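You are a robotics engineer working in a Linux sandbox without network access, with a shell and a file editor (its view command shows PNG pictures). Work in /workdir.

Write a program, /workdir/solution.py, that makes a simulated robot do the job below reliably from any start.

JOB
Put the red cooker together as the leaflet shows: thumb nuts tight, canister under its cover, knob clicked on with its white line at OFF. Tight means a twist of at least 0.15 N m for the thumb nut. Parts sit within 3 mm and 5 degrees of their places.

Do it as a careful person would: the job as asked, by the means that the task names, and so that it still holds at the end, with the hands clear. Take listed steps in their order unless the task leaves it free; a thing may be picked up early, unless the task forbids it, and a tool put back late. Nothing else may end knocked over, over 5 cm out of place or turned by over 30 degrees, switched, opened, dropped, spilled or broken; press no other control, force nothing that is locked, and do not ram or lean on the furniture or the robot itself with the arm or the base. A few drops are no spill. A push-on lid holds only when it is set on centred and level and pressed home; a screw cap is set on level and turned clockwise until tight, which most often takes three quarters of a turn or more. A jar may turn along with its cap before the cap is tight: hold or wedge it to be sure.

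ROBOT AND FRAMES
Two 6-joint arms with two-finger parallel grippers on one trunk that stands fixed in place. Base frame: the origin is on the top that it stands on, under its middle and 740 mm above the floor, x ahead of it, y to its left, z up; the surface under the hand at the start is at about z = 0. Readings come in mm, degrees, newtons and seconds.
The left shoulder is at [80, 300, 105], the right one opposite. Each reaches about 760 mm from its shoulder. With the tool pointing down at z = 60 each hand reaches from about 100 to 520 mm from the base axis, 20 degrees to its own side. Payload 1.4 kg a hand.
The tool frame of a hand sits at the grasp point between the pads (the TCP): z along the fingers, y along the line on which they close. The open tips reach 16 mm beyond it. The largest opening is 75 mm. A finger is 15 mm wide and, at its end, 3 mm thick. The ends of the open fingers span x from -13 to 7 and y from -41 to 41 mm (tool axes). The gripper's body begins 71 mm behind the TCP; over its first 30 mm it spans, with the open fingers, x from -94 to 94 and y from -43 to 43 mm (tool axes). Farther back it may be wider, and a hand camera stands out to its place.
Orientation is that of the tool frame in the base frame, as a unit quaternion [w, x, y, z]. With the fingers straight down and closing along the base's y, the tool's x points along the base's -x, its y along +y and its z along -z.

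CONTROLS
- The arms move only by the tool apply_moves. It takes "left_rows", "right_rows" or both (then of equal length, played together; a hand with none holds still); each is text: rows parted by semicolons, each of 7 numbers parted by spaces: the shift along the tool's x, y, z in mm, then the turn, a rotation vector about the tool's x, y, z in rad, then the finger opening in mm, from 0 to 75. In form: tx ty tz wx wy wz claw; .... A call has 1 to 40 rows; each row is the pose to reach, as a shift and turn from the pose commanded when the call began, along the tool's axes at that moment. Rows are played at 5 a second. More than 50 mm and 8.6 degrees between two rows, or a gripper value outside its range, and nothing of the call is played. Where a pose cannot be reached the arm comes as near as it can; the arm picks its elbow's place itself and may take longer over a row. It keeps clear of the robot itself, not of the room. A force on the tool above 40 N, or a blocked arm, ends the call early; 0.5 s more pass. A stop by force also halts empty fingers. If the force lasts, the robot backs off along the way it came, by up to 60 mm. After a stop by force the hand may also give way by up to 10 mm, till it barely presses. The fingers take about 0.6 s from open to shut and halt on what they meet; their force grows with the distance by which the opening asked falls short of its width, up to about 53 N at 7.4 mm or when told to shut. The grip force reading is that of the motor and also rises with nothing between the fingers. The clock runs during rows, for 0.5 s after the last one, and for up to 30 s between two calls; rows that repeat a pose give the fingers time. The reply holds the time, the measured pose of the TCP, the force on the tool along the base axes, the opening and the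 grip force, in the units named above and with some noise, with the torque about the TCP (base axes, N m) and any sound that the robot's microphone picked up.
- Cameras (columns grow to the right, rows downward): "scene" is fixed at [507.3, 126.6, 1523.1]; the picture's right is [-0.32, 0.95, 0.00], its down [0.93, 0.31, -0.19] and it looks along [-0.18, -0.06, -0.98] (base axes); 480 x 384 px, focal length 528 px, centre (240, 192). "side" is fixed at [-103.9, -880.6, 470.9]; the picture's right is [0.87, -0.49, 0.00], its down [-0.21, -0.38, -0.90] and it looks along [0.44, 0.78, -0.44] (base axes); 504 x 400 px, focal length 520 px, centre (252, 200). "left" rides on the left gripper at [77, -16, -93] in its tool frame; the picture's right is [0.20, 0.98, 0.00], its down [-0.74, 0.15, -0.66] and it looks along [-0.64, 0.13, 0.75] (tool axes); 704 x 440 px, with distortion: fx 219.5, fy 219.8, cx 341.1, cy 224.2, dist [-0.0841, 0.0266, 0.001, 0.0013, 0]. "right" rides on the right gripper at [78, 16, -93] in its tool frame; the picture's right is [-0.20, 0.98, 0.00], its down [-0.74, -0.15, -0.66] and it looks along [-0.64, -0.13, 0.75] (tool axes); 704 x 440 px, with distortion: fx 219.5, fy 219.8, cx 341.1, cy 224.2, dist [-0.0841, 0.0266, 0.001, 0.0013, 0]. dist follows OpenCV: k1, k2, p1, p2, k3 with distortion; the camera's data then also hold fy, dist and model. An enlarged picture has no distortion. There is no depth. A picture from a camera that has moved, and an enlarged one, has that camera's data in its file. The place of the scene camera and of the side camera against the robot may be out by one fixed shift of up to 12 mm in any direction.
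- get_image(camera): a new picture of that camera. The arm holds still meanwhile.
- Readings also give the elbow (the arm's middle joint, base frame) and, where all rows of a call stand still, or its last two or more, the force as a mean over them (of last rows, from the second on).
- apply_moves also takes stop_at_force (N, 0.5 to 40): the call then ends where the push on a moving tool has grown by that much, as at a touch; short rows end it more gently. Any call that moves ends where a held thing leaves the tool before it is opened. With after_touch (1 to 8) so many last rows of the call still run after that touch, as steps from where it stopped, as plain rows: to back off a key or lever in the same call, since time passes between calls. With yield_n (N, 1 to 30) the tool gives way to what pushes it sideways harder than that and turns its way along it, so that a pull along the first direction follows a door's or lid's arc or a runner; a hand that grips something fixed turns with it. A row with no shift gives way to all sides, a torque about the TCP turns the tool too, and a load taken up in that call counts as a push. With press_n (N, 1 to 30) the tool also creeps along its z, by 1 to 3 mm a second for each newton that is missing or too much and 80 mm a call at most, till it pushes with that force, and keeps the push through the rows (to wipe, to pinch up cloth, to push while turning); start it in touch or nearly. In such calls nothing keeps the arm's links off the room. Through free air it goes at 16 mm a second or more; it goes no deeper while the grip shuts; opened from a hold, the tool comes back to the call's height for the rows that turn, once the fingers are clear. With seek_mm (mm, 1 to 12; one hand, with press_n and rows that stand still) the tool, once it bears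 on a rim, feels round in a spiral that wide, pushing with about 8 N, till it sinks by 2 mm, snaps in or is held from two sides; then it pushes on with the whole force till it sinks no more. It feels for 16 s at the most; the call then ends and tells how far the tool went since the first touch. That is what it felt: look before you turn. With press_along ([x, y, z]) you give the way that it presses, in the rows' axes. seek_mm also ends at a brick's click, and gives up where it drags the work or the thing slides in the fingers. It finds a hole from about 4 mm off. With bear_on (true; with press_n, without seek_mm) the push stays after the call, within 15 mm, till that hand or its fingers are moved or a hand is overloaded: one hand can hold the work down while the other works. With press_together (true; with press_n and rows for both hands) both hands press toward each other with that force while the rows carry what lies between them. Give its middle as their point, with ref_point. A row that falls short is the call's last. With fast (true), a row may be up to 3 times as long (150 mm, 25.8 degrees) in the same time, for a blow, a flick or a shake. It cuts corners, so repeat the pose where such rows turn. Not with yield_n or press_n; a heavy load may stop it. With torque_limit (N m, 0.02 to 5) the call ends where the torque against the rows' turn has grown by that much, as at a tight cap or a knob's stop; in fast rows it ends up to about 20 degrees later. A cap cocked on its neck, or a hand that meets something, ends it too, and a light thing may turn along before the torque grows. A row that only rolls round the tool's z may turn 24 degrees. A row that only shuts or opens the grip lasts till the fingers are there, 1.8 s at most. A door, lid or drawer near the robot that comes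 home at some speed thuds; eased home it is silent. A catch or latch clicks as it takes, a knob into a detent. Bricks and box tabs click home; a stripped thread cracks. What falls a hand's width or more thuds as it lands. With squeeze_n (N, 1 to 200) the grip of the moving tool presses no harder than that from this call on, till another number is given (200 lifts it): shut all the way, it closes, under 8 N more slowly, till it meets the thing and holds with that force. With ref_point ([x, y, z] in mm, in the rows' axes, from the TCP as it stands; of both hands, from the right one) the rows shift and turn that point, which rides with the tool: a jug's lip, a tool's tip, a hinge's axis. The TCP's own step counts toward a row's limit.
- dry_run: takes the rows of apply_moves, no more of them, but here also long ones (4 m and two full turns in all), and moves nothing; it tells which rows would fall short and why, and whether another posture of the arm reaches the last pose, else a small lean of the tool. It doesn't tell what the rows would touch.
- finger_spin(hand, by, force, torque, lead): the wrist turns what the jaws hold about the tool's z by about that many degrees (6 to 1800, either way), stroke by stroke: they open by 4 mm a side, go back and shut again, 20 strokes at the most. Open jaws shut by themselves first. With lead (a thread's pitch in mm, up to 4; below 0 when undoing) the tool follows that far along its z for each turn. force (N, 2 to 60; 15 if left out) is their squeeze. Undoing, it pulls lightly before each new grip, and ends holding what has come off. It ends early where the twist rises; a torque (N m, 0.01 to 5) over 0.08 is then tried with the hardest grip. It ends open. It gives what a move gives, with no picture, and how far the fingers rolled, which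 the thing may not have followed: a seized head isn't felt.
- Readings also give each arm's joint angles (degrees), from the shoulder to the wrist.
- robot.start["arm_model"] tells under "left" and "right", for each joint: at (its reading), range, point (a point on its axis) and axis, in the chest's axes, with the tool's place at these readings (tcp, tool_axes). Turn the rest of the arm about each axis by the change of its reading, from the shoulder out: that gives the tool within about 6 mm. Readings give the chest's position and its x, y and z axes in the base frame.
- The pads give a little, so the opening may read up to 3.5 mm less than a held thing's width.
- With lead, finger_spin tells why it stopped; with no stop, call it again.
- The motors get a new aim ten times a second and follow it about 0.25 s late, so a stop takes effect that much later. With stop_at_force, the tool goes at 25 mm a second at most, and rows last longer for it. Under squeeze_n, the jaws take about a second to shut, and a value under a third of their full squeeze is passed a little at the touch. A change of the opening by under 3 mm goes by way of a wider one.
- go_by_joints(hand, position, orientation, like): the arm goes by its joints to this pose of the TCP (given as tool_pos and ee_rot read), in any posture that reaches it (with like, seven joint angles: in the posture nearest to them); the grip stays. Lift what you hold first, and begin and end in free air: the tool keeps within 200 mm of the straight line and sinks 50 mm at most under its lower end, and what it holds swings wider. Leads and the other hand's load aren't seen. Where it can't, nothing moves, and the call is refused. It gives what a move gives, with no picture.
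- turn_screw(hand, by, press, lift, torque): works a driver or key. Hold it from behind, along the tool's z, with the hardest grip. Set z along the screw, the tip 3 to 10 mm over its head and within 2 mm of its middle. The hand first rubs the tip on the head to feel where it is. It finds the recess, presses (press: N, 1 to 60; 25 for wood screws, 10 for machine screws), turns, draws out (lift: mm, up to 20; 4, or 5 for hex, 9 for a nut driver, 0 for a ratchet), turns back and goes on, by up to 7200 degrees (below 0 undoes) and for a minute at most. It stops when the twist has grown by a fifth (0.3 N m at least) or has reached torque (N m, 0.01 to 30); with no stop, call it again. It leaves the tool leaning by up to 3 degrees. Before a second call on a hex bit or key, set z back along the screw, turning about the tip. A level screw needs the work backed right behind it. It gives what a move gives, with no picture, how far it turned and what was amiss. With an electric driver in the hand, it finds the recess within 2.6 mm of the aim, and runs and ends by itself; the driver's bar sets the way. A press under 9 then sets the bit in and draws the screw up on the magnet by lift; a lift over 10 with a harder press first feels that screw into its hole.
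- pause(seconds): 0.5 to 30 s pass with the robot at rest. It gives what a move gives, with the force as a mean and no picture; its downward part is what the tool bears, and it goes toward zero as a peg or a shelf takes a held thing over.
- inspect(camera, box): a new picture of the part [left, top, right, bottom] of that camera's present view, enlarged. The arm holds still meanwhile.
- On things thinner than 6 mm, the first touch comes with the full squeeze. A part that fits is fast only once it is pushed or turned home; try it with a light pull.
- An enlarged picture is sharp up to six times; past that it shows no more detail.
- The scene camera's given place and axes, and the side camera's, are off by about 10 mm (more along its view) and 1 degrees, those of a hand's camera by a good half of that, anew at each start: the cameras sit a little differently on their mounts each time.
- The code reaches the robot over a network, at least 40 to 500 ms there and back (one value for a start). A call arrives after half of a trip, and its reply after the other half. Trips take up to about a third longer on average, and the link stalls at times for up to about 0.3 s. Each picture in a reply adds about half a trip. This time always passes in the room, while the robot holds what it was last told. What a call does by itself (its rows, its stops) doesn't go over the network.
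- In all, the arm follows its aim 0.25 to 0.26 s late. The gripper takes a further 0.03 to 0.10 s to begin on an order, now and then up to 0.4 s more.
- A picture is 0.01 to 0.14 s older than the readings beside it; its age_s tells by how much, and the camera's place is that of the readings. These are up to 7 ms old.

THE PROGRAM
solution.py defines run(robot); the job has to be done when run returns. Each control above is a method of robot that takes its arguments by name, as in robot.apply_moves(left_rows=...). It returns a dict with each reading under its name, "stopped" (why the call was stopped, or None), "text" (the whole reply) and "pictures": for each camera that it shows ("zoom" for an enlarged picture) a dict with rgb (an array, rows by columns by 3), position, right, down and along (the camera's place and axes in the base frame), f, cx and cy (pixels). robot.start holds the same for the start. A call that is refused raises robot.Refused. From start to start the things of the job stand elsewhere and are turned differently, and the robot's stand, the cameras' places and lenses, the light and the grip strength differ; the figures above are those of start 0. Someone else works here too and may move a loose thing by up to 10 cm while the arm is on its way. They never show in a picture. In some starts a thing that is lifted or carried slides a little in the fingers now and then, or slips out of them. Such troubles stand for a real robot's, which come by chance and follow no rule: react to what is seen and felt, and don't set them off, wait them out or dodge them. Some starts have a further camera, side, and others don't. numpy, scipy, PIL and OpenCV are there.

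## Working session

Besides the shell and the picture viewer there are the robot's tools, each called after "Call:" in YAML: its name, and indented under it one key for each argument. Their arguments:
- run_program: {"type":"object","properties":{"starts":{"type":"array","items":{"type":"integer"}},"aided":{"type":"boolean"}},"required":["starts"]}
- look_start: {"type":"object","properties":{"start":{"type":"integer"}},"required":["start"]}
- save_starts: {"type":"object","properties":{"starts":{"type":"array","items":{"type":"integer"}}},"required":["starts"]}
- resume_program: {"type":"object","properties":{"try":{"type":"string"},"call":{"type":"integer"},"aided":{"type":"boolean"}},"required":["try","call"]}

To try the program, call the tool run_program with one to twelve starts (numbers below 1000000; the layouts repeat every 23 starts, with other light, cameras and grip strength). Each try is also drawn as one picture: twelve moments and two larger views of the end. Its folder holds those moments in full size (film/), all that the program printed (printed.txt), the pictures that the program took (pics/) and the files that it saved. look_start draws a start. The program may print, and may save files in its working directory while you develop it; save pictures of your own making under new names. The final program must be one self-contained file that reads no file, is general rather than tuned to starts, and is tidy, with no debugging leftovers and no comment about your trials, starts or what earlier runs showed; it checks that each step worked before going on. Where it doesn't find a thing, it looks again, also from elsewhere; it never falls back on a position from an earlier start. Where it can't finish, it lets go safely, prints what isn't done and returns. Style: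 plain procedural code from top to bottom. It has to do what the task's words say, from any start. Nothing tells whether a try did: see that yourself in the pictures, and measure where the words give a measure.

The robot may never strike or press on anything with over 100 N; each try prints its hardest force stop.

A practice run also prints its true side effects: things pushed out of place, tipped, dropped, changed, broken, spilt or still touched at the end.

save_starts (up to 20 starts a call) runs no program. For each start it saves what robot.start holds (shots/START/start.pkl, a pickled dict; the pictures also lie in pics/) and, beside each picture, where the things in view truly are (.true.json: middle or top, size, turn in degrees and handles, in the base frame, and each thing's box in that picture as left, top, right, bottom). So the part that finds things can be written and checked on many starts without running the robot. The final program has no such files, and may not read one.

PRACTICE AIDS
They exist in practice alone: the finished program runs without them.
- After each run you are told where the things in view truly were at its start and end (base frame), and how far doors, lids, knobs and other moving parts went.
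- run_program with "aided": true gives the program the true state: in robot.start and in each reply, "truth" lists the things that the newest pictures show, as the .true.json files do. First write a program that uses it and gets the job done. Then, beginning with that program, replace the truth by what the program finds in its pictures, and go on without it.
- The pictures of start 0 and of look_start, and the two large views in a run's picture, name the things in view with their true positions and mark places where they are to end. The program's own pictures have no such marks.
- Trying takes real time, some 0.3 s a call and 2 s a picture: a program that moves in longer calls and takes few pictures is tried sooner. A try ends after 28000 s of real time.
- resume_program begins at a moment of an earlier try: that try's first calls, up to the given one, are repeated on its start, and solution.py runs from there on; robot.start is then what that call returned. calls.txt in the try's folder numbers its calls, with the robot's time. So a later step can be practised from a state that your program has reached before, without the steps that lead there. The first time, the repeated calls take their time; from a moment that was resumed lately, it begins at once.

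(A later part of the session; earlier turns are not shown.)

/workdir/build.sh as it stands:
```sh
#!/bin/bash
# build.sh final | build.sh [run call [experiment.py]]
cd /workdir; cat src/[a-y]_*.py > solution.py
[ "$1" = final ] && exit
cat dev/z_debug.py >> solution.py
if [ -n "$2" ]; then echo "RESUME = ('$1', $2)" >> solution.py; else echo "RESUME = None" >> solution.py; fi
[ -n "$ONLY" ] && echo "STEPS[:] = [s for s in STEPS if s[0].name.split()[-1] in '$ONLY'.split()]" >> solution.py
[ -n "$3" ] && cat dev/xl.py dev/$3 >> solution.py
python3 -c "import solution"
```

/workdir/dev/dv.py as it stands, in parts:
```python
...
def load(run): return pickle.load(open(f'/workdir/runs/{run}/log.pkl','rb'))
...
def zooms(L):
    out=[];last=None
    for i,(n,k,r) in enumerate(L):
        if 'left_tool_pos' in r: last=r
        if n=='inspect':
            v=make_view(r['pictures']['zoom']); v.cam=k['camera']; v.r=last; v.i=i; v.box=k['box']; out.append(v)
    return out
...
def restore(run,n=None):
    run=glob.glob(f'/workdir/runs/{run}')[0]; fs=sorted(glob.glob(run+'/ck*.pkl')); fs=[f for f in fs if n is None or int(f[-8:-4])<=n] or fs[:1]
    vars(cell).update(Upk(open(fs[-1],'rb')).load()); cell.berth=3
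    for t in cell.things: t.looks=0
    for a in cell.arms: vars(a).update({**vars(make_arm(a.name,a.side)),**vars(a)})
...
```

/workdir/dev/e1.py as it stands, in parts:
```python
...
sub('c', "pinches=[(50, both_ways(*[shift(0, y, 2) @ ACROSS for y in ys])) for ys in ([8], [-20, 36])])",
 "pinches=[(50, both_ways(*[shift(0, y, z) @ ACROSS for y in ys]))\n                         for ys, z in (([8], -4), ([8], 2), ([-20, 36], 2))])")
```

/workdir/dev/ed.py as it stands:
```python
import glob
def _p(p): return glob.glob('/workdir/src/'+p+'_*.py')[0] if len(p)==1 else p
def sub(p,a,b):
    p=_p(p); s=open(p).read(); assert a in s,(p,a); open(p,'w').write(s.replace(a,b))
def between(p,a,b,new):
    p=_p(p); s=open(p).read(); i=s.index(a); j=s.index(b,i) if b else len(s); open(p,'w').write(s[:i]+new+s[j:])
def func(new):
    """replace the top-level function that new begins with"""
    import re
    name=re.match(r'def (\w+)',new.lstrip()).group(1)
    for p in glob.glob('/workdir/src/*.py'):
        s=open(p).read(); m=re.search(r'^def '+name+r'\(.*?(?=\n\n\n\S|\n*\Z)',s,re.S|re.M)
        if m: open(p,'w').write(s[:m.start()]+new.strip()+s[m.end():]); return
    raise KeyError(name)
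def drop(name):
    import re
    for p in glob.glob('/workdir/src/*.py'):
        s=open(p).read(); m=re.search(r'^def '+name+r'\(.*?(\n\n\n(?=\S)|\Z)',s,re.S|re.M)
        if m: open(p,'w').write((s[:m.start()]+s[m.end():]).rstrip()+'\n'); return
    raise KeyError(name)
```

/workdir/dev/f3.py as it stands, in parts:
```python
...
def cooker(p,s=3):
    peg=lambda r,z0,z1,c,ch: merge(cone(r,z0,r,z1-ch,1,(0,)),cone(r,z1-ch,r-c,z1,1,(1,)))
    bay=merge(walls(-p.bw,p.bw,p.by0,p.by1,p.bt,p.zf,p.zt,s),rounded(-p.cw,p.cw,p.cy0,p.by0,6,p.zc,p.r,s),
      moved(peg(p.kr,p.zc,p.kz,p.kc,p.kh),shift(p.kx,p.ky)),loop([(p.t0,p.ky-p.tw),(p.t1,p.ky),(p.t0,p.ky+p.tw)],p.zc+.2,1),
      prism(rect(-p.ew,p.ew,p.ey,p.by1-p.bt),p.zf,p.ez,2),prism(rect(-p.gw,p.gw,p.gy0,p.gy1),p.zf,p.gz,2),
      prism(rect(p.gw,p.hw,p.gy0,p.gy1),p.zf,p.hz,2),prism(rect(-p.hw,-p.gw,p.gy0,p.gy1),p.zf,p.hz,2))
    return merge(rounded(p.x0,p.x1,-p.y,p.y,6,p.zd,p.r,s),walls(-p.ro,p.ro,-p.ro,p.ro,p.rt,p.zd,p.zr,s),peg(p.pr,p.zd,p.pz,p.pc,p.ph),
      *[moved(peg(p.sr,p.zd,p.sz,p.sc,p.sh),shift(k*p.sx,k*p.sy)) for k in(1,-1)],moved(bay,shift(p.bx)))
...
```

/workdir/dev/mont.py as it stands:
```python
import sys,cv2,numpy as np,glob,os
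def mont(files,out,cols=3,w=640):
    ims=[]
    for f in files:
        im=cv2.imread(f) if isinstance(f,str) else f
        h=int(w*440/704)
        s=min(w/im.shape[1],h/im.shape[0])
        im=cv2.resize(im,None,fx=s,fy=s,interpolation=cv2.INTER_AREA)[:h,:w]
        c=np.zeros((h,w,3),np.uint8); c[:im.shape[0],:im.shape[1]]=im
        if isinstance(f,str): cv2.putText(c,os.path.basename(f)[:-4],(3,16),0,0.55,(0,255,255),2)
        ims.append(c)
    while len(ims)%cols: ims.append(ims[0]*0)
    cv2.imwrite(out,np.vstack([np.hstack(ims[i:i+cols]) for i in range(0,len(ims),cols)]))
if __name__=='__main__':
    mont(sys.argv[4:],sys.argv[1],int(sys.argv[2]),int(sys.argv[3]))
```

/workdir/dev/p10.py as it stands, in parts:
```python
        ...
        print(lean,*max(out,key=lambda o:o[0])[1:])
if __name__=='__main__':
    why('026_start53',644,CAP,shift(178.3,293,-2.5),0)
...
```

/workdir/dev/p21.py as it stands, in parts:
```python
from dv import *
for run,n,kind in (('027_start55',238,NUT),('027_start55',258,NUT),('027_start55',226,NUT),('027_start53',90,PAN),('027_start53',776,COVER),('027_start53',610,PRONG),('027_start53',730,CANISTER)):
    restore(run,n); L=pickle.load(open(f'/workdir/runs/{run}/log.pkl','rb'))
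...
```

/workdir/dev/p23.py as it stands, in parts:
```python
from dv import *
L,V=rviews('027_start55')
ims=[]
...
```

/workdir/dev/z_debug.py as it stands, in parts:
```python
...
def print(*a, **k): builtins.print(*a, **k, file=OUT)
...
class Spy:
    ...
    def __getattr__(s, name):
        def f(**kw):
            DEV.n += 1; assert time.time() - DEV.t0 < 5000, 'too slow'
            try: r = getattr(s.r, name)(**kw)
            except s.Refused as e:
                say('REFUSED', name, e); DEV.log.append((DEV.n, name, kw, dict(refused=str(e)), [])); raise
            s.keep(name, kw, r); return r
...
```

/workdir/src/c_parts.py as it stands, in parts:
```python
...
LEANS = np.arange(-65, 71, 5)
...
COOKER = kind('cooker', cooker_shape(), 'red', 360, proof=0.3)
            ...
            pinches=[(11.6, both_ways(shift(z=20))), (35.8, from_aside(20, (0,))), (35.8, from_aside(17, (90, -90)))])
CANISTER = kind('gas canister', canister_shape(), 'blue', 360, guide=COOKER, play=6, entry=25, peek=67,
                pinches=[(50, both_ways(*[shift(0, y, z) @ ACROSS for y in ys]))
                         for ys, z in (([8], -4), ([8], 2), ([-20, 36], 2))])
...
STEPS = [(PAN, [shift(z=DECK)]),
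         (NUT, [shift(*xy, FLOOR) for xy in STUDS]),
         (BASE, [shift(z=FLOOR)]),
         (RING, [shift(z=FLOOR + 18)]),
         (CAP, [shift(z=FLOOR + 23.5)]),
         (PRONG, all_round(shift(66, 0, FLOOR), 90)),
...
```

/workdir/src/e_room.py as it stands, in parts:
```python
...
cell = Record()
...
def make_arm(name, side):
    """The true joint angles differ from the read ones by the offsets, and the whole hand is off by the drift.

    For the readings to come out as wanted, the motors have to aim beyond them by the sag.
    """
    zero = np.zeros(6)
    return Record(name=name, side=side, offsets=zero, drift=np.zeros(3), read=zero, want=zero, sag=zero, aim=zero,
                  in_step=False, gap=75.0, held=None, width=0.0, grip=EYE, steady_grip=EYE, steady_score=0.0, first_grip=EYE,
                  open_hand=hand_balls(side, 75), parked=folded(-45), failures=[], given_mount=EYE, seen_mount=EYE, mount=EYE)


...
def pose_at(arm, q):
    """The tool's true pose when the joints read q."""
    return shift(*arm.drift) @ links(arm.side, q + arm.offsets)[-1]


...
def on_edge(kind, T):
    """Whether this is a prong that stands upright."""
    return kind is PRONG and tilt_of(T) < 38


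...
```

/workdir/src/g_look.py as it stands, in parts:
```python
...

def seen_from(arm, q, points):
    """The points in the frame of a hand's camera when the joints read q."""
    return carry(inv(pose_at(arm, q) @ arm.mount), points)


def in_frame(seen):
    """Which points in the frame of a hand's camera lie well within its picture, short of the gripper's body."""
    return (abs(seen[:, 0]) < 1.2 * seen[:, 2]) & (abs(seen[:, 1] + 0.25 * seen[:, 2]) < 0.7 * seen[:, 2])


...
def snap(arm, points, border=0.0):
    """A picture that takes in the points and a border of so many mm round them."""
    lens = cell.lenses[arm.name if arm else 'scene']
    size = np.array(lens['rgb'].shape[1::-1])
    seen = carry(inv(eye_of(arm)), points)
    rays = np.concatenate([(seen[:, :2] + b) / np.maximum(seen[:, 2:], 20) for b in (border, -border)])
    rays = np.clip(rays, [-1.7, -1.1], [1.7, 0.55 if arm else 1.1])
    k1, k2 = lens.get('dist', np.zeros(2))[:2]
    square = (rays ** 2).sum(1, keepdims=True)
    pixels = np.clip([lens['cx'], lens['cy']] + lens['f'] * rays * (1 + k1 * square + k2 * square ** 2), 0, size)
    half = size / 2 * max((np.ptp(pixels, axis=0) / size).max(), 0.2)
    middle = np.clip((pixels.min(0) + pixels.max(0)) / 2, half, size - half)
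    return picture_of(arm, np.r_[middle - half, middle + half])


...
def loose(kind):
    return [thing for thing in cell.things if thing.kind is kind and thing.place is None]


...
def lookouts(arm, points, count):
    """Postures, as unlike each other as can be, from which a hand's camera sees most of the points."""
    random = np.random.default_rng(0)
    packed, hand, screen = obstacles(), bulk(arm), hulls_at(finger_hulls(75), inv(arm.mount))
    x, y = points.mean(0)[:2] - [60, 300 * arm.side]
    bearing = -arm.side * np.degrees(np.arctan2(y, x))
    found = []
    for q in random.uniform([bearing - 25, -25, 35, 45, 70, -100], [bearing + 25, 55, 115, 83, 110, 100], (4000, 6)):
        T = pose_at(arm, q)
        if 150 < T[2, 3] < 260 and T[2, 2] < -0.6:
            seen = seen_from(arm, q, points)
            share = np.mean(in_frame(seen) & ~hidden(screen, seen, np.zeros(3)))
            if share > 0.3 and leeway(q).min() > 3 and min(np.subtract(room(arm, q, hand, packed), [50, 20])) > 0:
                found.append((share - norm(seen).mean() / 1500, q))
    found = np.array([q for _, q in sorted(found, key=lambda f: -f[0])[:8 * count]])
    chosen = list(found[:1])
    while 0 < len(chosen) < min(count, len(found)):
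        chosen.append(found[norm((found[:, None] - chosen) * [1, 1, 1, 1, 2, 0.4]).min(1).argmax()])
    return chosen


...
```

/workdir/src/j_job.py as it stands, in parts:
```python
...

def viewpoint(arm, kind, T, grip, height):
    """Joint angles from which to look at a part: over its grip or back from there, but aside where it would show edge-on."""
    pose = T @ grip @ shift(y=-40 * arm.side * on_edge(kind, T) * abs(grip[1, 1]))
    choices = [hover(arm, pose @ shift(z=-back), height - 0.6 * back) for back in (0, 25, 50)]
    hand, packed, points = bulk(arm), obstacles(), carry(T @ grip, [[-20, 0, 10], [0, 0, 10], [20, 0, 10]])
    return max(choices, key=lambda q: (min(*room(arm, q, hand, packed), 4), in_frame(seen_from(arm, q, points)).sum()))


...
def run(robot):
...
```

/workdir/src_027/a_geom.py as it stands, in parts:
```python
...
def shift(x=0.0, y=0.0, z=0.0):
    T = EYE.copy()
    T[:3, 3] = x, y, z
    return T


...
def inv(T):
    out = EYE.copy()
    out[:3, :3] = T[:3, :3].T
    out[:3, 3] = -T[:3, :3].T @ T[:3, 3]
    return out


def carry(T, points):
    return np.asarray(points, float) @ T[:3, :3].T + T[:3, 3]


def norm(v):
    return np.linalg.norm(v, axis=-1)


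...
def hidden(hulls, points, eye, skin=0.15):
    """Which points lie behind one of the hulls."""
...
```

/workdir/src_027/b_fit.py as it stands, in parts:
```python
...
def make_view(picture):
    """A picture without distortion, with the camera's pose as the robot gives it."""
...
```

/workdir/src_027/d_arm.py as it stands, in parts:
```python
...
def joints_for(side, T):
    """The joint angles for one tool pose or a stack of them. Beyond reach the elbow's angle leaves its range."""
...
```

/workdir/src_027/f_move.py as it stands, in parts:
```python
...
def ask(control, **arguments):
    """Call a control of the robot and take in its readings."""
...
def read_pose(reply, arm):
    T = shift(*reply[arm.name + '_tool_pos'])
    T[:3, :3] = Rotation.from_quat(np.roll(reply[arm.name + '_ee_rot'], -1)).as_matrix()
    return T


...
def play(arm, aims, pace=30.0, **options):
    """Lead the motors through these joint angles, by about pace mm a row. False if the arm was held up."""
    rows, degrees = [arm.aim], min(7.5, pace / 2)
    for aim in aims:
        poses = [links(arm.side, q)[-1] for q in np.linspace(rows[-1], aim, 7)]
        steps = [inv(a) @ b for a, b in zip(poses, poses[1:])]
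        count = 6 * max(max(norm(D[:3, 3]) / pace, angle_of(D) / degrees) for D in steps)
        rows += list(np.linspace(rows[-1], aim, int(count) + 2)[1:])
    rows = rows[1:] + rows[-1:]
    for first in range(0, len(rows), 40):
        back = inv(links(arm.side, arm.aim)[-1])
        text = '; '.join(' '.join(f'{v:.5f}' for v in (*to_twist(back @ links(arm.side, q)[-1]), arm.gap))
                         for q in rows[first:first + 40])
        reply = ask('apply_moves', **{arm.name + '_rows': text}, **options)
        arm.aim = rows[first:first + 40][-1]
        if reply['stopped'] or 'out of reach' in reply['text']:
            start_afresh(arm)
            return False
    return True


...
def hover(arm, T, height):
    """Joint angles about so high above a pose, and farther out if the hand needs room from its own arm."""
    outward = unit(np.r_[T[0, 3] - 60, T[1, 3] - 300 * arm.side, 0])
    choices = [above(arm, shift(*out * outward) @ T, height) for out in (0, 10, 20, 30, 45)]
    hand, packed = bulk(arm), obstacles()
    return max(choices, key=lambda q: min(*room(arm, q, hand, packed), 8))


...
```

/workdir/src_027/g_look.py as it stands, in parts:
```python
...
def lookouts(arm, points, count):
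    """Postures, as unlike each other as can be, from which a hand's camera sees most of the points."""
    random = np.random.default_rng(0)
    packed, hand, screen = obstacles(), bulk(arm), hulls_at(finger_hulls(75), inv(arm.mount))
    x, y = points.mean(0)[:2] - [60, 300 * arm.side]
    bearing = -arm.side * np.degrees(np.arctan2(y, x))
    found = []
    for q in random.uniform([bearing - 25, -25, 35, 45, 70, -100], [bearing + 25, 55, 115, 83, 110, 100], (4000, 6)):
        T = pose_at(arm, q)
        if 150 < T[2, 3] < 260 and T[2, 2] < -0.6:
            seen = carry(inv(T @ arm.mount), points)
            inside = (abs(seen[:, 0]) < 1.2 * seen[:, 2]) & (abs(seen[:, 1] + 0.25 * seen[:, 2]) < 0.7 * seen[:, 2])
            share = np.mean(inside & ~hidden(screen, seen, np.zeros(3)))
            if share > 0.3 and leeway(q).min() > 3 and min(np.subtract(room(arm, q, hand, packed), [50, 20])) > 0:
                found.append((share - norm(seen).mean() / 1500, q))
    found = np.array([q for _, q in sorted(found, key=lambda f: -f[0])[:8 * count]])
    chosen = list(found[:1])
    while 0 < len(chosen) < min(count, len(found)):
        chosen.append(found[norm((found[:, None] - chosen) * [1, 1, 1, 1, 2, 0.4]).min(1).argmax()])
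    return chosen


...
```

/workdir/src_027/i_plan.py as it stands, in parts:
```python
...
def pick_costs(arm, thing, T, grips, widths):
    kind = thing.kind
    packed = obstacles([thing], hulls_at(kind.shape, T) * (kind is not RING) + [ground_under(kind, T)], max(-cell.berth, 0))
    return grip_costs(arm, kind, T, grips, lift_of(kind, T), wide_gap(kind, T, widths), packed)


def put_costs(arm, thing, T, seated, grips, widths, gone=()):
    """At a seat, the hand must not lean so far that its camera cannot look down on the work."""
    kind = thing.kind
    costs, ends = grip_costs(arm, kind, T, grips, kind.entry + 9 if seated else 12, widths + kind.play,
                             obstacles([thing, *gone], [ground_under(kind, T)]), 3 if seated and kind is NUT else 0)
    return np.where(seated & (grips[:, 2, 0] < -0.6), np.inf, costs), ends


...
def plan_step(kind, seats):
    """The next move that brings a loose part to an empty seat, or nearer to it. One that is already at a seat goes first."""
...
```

```bash
cd /workdir/dev; cat > p25.py <<'EOF'
from dv import *
def moves(run):
    L=load(run); restore(run.replace('028','027')); out=[]; last={}
    for e in L:
        if e[1]=='fit': continue
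        r=e[3]
        if 'left_tool_pos' in r:
            for a in cell.arms: last[a.name]=read_pose(r,a)
            fresh=e[1]
        if e[1]=='inspect' and e[2]['camera']!='scene':
            a=cell.arms[e[2]['camera']=='right']; p=r['pictures']['zoom']
            T=make_view(dict(p,rgb=np.zeros((2,2,3)))).T@inv(a.given_mount)
            out.append((e[0],fresh,norm((T-last[a.name])[:3,3]),abs(joints_for(a.side,T)-joints_for(a.side,last[a.name])).max(),joints_for(a.side,T)[2],p['age_s'],a.side)); last[a.name]=T; fresh='inspect'
    return out
if __name__=='__main__':
    for o in moves('028_start55'): print(o[:2],np.round(o[2:],2))
    print([e[3].keys() for e in load('028_start55') if e[1]=='inspect'][0],[e[3]['text'] for e in load('028_start55') if e[1]=='inspect'][0])
    for o in moves('027_start55'):
        if o[0] in (128,130,132,134,136,228,230,240,250,260,270,280): print(o[:2],np.round(o[2:],2))
    for rd in sorted(glob.glob('/workdir/runs/027_*')):
        o=moves(os.path.basename(rd))
        print(rd[-2:],*[(len(x),np.percentile(x,[50,75,90,97]).round(1)) for x in ([v[2] for v in o if v[1]==k] for k in ('apply_moves','inspect'))])
EOF
python3 p25.py
```

```text
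(4, 'apply_moves') [ 0.17  0.46 34.7   0.02 -1.  ]
(5, 'inspect') [ 0.08  0.06 34.64  0.05 -1.  ]
(7, 'pause') [ 0.36  0.05 34.82  0.02 -1.  ]
(9, 'pause') [ 0.36  0.2  34.79  0.04 -1.  ]
(12, 'apply_moves') [ 2.19  0.25 30.81  0.03 -1.  ]
(13, 'inspect') [ 0.66  0.06 30.86  0.02 -1.  ]
(15, 'pause') [ 0.17  0.05 30.89  0.02 -1.  ]
(17, 'pause') [ 0.09  0.41 30.93  0.02 -1.  ]
(20, 'apply_moves') [ 0.2   0.48 42.43  0.02 -1.  ]
(21, 'inspect') [ 3.2   0.69 41.74  0.02 -1.  ]
(23, 'pause') [ 0.39  0.14 41.7   0.04 -1.  ]
(25, 'pause') [ 0.34  0.21 41.66  0.04 -1.  ]
(29, 'apply_moves') [ 1.02  0.39 25.79  0.03 -1.  ]
(30, 'inspect') [ 6.83  1.09 26.29  0.02 -1.  ]
(32, 'pause') [ 0.36  1.39 25.37  0.02 -1.  ]
(34, 'pause') [ 0.2   1.1  25.36  0.03 -1.  ]
(37, 'apply_moves') [ 2.66  0.17 34.11  0.02 -1.  ]
(38, 'inspect') [ 1.4   0.26 34.3   0.05 -1.  ]
dict_keys(['stopped', 'text', '1.98 times; it has an f, cx and cy of its own', 'truth', 'pictures']) 1.98 times; it has an f, cx and cy of its own
(128, 'apply_moves') [ 0.53  0.15 34.96  0.02 -1.  ]
(130, 'apply_moves') [ 0.9   0.24 31.57  0.04 -1.  ]
(132, 'apply_moves') [ 1.23  0.25 43.08  0.05 -1.  ]
(134, 'apply_moves') [ 0.25  0.08 38.5   0.02 -1.  ]
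(136, 'apply_moves') [ 0.65  0.52 44.84  0.02 -1.  ]
(228, 'apply_moves') [ 1.01  0.21 29.11  0.02 -1.  ]
(230, 'apply_moves') [ 0.17  0.07 34.66  0.05 -1.  ]
(240, 'apply_moves') [ 3.28  0.27 26.12  0.02 -1.  ]
(250, 'apply_moves') [ 1.47  0.5  27.09  0.04 -1.  ]
(260, 'apply_moves') [ 0.73  0.92 26.13  0.04 -1.  ]
(270, 'apply_moves') [ 1.38  0.96 28.96  0.03 -1.  ]
(280, 'apply_moves') [ 1.89  0.68 31.49  0.04 -1.  ]
53 (135, array([0.7, 1. , 1.2, 1.4])) (60, array([0.1, 0.2, 0.3, 0.3]))
55 (37, array([0.4, 0.7, 1.3, 1.9])) (8, array([0.1, 0.1, 0.2, 0.3]))
72 (120, array([0.5, 0.7, 0.8, 1.1])) (54, array([0.1, 0.2, 0.3, 0.5]))
73 (155, array([0.5, 0.8, 1.1, 1.3])) (84, array([0.1, 0.1, 0.2, 0.4]))
75 (76, array([0.5, 0.7, 0.9, 1. ])) (22, array([0.1, 0.3, 0.4, 0.5]))
79 (174, array([0.5, 0.7, 0.9, 1.4])) (92, array([0.1, 0.2, 0.3, 0.4]))
80 (136, array([0.4, 0.6, 0.8, 1.1])) (65, array([0.1, 0.2, 0.3, 0.4]))
82 (173, array([0.5, 0.6, 0.8, 1. ])) (91, array([0.1, 0.2, 0.4, 0.6]))
84 (210, array([0.4, 0.6, 0.7, 0.9])) (211, array([0.1, 0.2, 0.3, 0.6]))
85 (68, array([0.4, 0.6, 0.8, 0.9])) (26, array([0.1, 0.1, 0.4, 0.5]))
87 (141, array([0.7, 0.9, 1.1, 1.5])) (65, array([0.1, 0.2, 0.3, 0.5]))
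89 (185, array([0.4, 0.6, 0.7, 1. ])) (102, array([0.1, 0.2, 0.3, 0.5]))
```

```bash
cd /workdir/dev; cat > p26.py <<'EOF'
from dv import *
rows=[]
for rd in sorted(glob.glob('/workdir/runs/02[4567]_*')):
    run=os.path.basename(rd)
    if not glob.glob(rd+'/ck*'): continue
    L=load(run); restore(run); prev=None; cur=None
    for e in L:
        if e[1]=='inspect':
            cur=None
            if e[2]['camera']!='scene':
                a=cell.arms[e[2]['camera']=='right']; p=e[3]['pictures']['zoom']
                q=joints_for(a.side,make_view(dict(p,rgb=np.zeros((2,2,3)))).T@inv(a.given_mount)); cur=(e[0],a,q,pose_at(a,q)@a.mount)
        if e[1]=='fit' and cur and e[2] in('look_at','look_at_cooker'):
            P=(cur[3]@e[3]['seen'])[:3,3]; now=(cur[0],e[2],cur[1],cur[2],P,e[3]['score']); cur=None
            if prev and prev[1]==now[1] and prev[2] is now[2] and now[0]-prev[0]<=5 and norm(P-prev[4])<60:
                rows.append((run[1:3]+':'+run[-2:],now[0],now[1],prev[3][2],now[3][2],norm(P-prev[4]),prev[5],now[5],a.offsets[2]))
            prev=now
for lo,hi in (14,25),(25,30),(30,35),(35,40),(40,50),(50,60),(60,80),(80,100),(100,180):
    x=[r[5] for r in rows if lo<=min(r[3:5])<hi]
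    if x: print(lo,hi,len(x),np.percentile(x,[50,75,90,97,100]).round(1))
for r in rows:
    if r[5]>6.5 or (r[7]<0.3 and r[6]>0.5): print(r[:3],np.round(r[3:],2))
EOF
python3 p26.py
```

```text
14 25 11 [ 2.9 12.5 30.9 34.9 36.7]
25 30 40 [ 2.   2.9  3.6  8.3 13.7]
30 35 49 [ 2.   2.5  4.8 16.7 22.4]
35 40 100 [ 1.7  2.3  2.7  3.5 23.2]
40 50 165 [1.5 2.1 2.5 3.2 4.6]
50 60 100 [ 1.2  1.8  2.4  3.  12.9]
60 80 310 [1.2 1.7 2.2 2.9 5.2]
80 100 262 [1.3 1.8 2.8 4.  8.7]
100 180 278 [1.1 1.6 2.2 3.7 6.9]
('26:46', 131, 'look_at') [114.11 120.4    5.3    0.62   0.08  -0.46]
('26:47', 762, 'look_at') [31.85 35.65 13.07  0.55  0.51 -0.14]
('26:47', 764, 'look_at') [35.65 29.4  13.69  0.51  0.55 -0.14]
('26:47', 918, 'look_at') [55.13 57.73 12.91  0.58  0.62 -0.14]
('26:51', 820, 'look_at') [83.48 93.23  7.73  0.87  0.88  0.33]
('26:55', 129, 'look_at') [35.01 28.23  9.    0.74  0.74 -0.63]
('26:55', 132, 'look_at') [28.23 37.59  4.62  0.74  0.19 -0.63]
('26:67', 310, 'look_at') [90.29 98.71  1.71  0.72  0.02  0.36]
('27:55', 130, 'look_at') [34.96 31.57 19.63  0.75  0.73 -0.59]
('27:55', 132, 'look_at') [31.57 43.08 22.38  0.73  0.74 -0.59]
('27:55', 134, 'look_at') [43.08 38.5  23.19  0.74  0.74 -0.59]
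('27:55', 230, 'look_at') [29.11 34.66  3.58  0.7   0.19 -0.59]
('27:79', 764, 'look_at_cooker') [101.85  98.04   8.7    0.6    0.61   0.42]
('27:85', 444, 'look_at') [68.29 77.62  5.19  0.63  0.09 -0.05]
('27:87', 136, 'look_at') [31.65 20.95 21.02  0.75  0.25 -0.05]
('27:87', 780, 'look_at') [31.47 42.5   7.68  0.67  0.63 -0.05]
('27:87', 795, 'look_at') [49.49 22.78 30.85  0.92  0.84 -0.05]
('27:87', 797, 'look_at') [22.78 31.81 36.65  0.84  0.55 -0.05]
('27:87', 799, 'look_at') [31.81 31.83  9.08  0.55  0.92 -0.05]
('27:89', 129, 'look_at') [123.13 130.74   6.92   0.74   0.02  -0.48]
```

```bash
cd /workdir/dev; python3 - <<'EOF'
from dv import *
L=load('027_start89'); last=None
for e in L:
    if 120<e[0]<145 and e[3].get('truth'):
        t=[x['centre'] for x in e[3]['truth'] if x['name']=='thumb nut']
        if t!=last: print(e[0],t); last=t
EOF
cat > e5.py <<'EOF'
from ed import *
func('''
def viewpoint(arm, kind, T, grip, height):
    """Joint angles from which to look at a part: over its grip, but aside where it would show edge-on."""
    return hover(arm, T @ grip @ shift(y=-40 * arm.side * on_edge(kind, T) * abs(grip[1, 1])), height)
''')
sub('g', '''            seen = seen_from(arm, q, points)
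            share = np.mean(in_frame(seen) & ~hidden(screen, seen, np.zeros(3)))
''','''            seen = carry(inv(T @ arm.mount), points)
            inside = (abs(seen[:, 0]) < 1.2 * seen[:, 2]) & (abs(seen[:, 1] + 0.25 * seen[:, 2]) < 0.7 * seen[:, 2])
            share = np.mean(inside & ~hidden(screen, seen, np.zeros(3)))
''')
drop('seen_from'); drop('in_frame')
sub('g', '''    """A picture that takes in the points and a border of so many mm round them."""
''', '''    """A picture that takes in the points and a border of so many mm round them. A stretched arm first comes to rest."""
    if arm and arm.swaying:
        ask('pause', seconds=2)
        arm.swaying = False
''')
sub('f', '''    rows = rows[1:] + rows[-1:]
''', '''    rows, arm.swaying = rows[1:] + rows[-1:], rows[-1][2] < 48
''')
sub('e', "in_step=False, gap=75.0,", "swaying=False, in_step=False, gap=75.0,")
EOF
python3 e5.py; cd ..; diff src_027/g_look.py src/g_look.py; cd dev; cat sim.py | head -80
```

```text
121 [[402.0, -390.0, 9.0], [597.0, -325.0, 9.0]]
127 [[366.0, -341.0, 9.0], [597.0, -325.0, 9.0]]
30c30,33
<     """A picture that takes in the points and a border of so many mm round them."""
---
>     """A picture that takes in the points and a border of so many mm round them. A stretched arm first comes to rest."""
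>     if arm and arm.swaying:
>         ask('pause', seconds=2)
>         arm.swaying = False
"""offline kinematic sim: python3 sim.py seed layouts..."""
from dv import *
import dv,time,json,traceback
KN = {'red cooker': COOKER, 'drip pan': PAN, 'thumb nut': NUT, 'burner base': BASE, 'flame ring': RING, 'burner cap': CAP, 'pot prong': PRONG, 'control knob': KNOB, 'blue gas canister': CANISTER, 'canister cover': COVER}
def truths(s):
    out=[]
    for f in sorted(glob.glob(f'../shots/{s}/pics/*.true.json')):
        d=json.load(open(f))
        for t in (d if isinstance(d,list) else d['things']):
            if not any(t['name']==o['name'] and t['centre']==o['centre'] for o in out): out.append(t)
    return out
def tpose(t):
    k = KN[t['name']]; x, y, z = t['centre']
    if k is COOKER: return shift(x, y) @ turn(2, t['yaw']) @ shift(-46.3)
    return shift(x, y, z) @ turn(2, t['yaw']) @ turn(0,t['tilt'] if t['tilt']>60 else 0) @ shift(*-k.middle)
class Fake:
    Refused=KeyError
    def __init__(s,n): s.start=pickle.load(open(f'../shots/{n}/start.pkl','rb')); s.n=0
def setup(n,seed=0):
    wake(Fake(n)); R=np.random.default_rng(seed*100+n); ts=truths(n)
    cell.things=[make_thing(KN[t['name']],tpose(t)) for t in ts if t['name'] in KN]; cell.cooker=[t for t in cell.things if t.kind is COOKER][0]
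    cell.middle=middle_of(cell.cooker)[1]; cell.foot=np.clip(carry(cell.cooker.T, COOKER.corners)[:, 0].max() + 15, 500, 530)
    cell.bare[:]=(abs(PLAN[...,1]-cell.middle)<570)
    for t in ts:
        if 'board' in t['name']:
            d=(abs(PLAN[...,:2]-t['centre'][:2])-[170,130]).max(-1); cell.bare&=abs(d)>10
    cell.fixtures = [hulls_at(solid(rect(-8, 32, -7, 7), -8, 16), t.T)[0] for t in loose(PRONG)]+[hulls_at(solid(rect(-28, 28, -55, 55), -37, -12), t.T)[0] for t in loose(CANISTER)]
    cell.reply=dict(cell.reply)
    for a in cell.arms:
        if seed: a.offsets=R.normal(0,1,6)*[.6,.6,.6,2,2,2]; a.drift=R.normal(0,3,3)+(links(a.side, READY)[-1] - links(a.side, READY + a.offsets)[-1])[:3, 3]
        a.read=folded(-30); start_afresh(a); a.in_step=True
    return ts
def play(arm,aims,pace=30,**o):
    arm.aim=arm.read=np.array(aims[-1]); cell.reply[arm.name+'_finger_gap']=max(arm.gap,arm.width if arm.gap==0 else 0); return True
def screw(arm,seat,grip):
    f,l=stroke_range(arm,arm.held,seat,grip); OUT.append('s%d'%(f-l)); arm.held.T=cell.cooker.T@seat; arm.held=None; set_gap(arm,40)
_sink=sink
def sink(arm,goal,step,push,steer=False):
    if arm.held and sys._getframe(1).f_code.co_name=='set_down': goal=shift(z=12)@goal
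    if sys._getframe(1).f_code.co_name=='engage': goal=shift(z=2)@goal
    return _sink(arm,goal,step,push,steer)
_sd=set_down
def set_down(plan,s=1): _sd(plan); plan.thing.T=plan.end
_ps=plan_step
def plan_step(kind,seats):
    p=_ps(kind,seats)
    if p.cost<1e9: OUT.append('%s%s:%s%.0f/%d'%('' if p.seated else '~',kind.name.split()[-1][:4],p.arm.name[0].upper(),p.cost,np.degrees(np.arcsin(-p.grip[2, 0])).round()))
    return p
class Setback(Exception):
    def __init__(s,t): OUT.append('<<%s @%s>>'%(t,'/'.join(f.name for f in traceback.extract_stack()[-4:-1]))); super().__init__(t)
def survey(*a,**k):
    for a in cell.arms: park(a)
nop=lambda *a,**k:None
OUT=[]
vars(dv).update(play=play,screw=screw,sink=sink,set_down=set_down,plan_step=plan_step,Setback=Setback,survey=survey,print=nop,ask=nop,look_at=nop,look_in_hand=nop,look_at_cooker=nop,look_at_seat=nop,sits=lambda *a:True,click_on=lambda arm,*a:let_go(arm))
if __name__=='__main__':
    only=os.environ.get('ONLY')
    for n in sys.argv[2:]:
        setup(int(n),int(sys.argv[1])); OUT.clear(); t0=time.time()
        for kind,seats in STEPS:
            if missing(kind): OUT.append('(no %s)'%kind.name); continue
            if only and kind.name.split()[-1] not in only or not do_step(kind,seats):
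                if not only or kind.name.split()[-1] in only: OUT.append('FAILED')
                for th,s in zip(loose(kind),[s for s in seats if not holder_of(kind,s)]): th.place=s; set_cooker(cell.cooker.T)
                for a in cell.arms: a.held=None
        o=[x for i,x in enumerate(OUT) if not x.startswith('<<') or x not in OUT[:i]]
        print(n,'%.0fs'%(time.time()-t0),' '.join(o)[:700],flush=True)
```

```bash
cd /workdir/dev; (ONLY="nut canister" timeout 560 python3 sim.py 1 $(seq 0 11) > ../tmp/o1.txt 2>&1 &); ONLY="nut canister" timeout 560 python3 sim.py 1 $(seq 12 22); sleep 15; cat ../tmp/o1.txt
```

```text
12 24s nut:R1/25 s105 ~nut:R11/65 nut:L0/5 s150 cani:R2/10
13 9s nut:R2/35 s60 ~nut:R3/25 nut:L0/10 s150 cani:R3/15
14 5s nut:R0/15 s120 nut:R0/20 s105 cani:R2/10
15 3s nut:R2/35 s75 nut:R2/35 s60 cani:R3/15
16 7s nut:R0/15 s150 nut:R1/20 s105 cani:R2/10
17 23s nut:R1/30 s120 ~nut:R9/65 nut:L0/5 s150 cani:R2/10
18 10s nut:L2/35 s150 ~nut:R2/15 nut:L0/10 s150 cani:L2/15
19 29s ~nut:R2/5 nut:L0/10 s150 ~nut:R2/10 nut:L0/10 s150 cani:R5/15
20 15s nut:R2/35 s75 ~nut:R2/20 nut:L0/5 s150 cani:R3/15
21 24s ~nut:R2/5 nut:L0/10 s150 ~nut:R2/10 nut:L0/10 s150 ~cani:R4/10 cani:L2/10
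22 12s nut:R3/35 s60 ~nut:R2/5 nut:L0/10 s150 cani:R3/15
0 5s nut:R0/20 s105 nut:R1/25 s90 cani:R2/10
1 20s ~nut:R2/10 nut:L0/10 s150 ~nut:R2/10 nut:L0/10 s150 cani:L2/15
2 40s nut:R0/15 s120 ~nut:R11/-55 nut:L0/5 s150 cani:R2/10
3 9s nut:R0/10 s150 nut:R1/25 s150 cani:R5/15
4 13s nut:R2/35 s60 ~nut:R3/20 nut:L0/0 s150 cani:R2/15
5 10s nut:R0/10 s150 nut:R1/20 s90 ~cani:R4/10 cani:L2/10
6 5s nut:R0/20 s105 nut:R1/25 s120 cani:R2/10
7 25s ~nut:R3/0 nut:L0/5 s150 ~nut:R3/0 nut:L0/5 s150 cani:L3/15
8 10s nut:R0/10 s150 nut:R1/20 s105 ~cani:R4/15 cani:L2/10
9 8s nut:R0/20 s150 ~nut:R8/40 nut:R0/10 s150 cani:R2/10
10 5s nut:R1/25 s90 nut:R3/35 s90 cani:R2/10
11 23s ~nut:R2/10 nut:L0/10 s150 ~nut:R2/10 nut:L0/10 s150 ~cani:R4/5 cani:L2/15
```

```bash
cd /workdir/dev; python3 - <<'EOF'
from dv import *
for run,n in ('027_start53',739),('027_start72',625),('027_start79',1200),('027_start87',740):
    restore(run,n)
    if not loose(CANISTER): print('none'); continue
    p=plan_step(CANISTER,STEPS[7][1]); print(run,p.cost,p.cost<99 and (p.seated,carry(p.grip,[-1,0,9.5]),np.degrees(np.arcsin(-p.grip[2,0]))))
    if p.cost<99:
        k=np.arange(len(CANISTER.grips))[np.tile(LEANS,8)==10]
        print(pick_costs(p.arm,p.thing,p.start,CANISTER.grips[k],CANISTER.widths[k])[0],put_costs(p.arm,p.thing,cell.cooker.T@STEPS[7][1][0],True,CANISTER.grips[k],CANISTER.widths[k])[0])
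EOF
```

```text
027_start53 2.7786291248886643 (True, array([-0.  ,  8.  ,  2.84]), np.float64(15.000000000000014))
[1.22  inf 0.85  inf 0.36  inf  inf  inf] [2.42  inf 1.17  inf 1.18  inf 1.17  inf]
027_start72 5.232246696645568 (True, array([ -0.  , -20.  ,   2.84]), np.float64(15.000000000000014))
[0.    inf 0.    inf 0.    inf 0.79  inf] [inf inf inf inf inf inf inf inf]
027_start79 inf False
027_start87 2.1890683680575043 (True, array([-0.  ,  8.  ,  2.35]), np.float64(9.999999999999995))
[0.01  inf 0.01  inf 0.01  inf 0.26  inf] [2.42  inf 1.17  inf 1.17  inf 1.17  inf]
```

```bash
cd /workdir/dev; python3 - <<'EOF'
from ed import *
sub('c',"(([8], -4),","(([8], -3),")
sub('c',"guide=COOKER, play=6, entry=25","guide=COOKER, play=5, entry=25")
from dv import *
for run,n in ('027_start53',739),('027_start72',625),('027_start80',760),('027_start87',740):
    restore(run,n)
    if not loose(CANISTER): print('none'); continue
    p=plan_step(CANISTER,STEPS[7][1]); print(run,p.cost,p.cost<99 and (p.seated,carry(p.grip,[-1,0,9.5]),np.degrees(np.arcsin(-p.grip[2,0]))))
    if p.cost<99:
        k=np.arange(len(CANISTER.grips))[np.tile(LEANS,8)==10]
        print(pick_costs(p.arm,p.thing,p.start,CANISTER.grips[k],CANISTER.widths[k])[0],put_costs(p.arm,p.thing,cell.cooker.T@STEPS[7][1][0],True,CANISTER.grips[k],CANISTER.widths[k])[0])
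EOF
cd ..; sed -i 's/DEV.t0 < 5000/DEV.t0 < 4600/' dev/z_debug.py; ./build.sh
```

```text
027_start53 2.6119624582219974 (True, array([-0.  ,  8.  ,  2.84]), np.float64(15.000000000000014))
[1.18  inf 0.85  inf 0.36  inf  inf  inf] [1.95  inf 1.01  inf 1.01  inf 1.01  inf]
027_start72 5.065580029978902 (True, array([ -0.  , -20.  ,   2.84]), np.float64(15.000000000000014))
[0.    inf 0.    inf 0.    inf 0.79  inf] [inf inf inf inf inf inf inf inf]
027_start80 4.307508583479638 (False, array([ 0.  ,  8.  , -2.89]), np.float64(5.000000000000002))
[0.01  inf 0.01  inf 0.01  inf 0.01  inf] [inf inf inf inf inf inf inf inf]
027_start87 1.8982836478130674 (True, array([ 0.  ,  8.  , -2.89]), np.float64(5.000000000000002))
[0.01  inf 0.01  inf 0.01  inf 0.26  inf] [1.95  inf 1.01  inf 1.01  inf 1.    inf]
```

```bash
cd /workdir/dev; python3 - <<'EOF'
from ed import *
sub('c',"(([8], -3), ([8], 2), ([-20, 36], 2))","(([8], -3), ([-20, 36], -3), ([8, -20, 36], 2))")
from dv import *
for run,n in ('027_start53',739),('027_start72',625),('027_start87',740):
    restore(run,n)
    p=plan_step(CANISTER,STEPS[7][1]); print(run,p.cost,p.cost<99 and (p.seated,carry(p.grip,[-1,0,9.5]),np.degrees(np.arcsin(-p.grip[2,0]))))
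EOF
cd ..; ./build.sh
```

```text
027_start53 3.14074599006013 (True, array([-0.  ,  8.  , -2.65]), np.float64(9.999999999999995))
027_start72 4.837782866104496 (True, array([ 0.  , 36.  , -1.33]), np.float64(25.000000000000004))
027_start87 1.8982836478130674 (True, array([ 0.  ,  8.  , -2.89]), np.float64(5.000000000000002))
```

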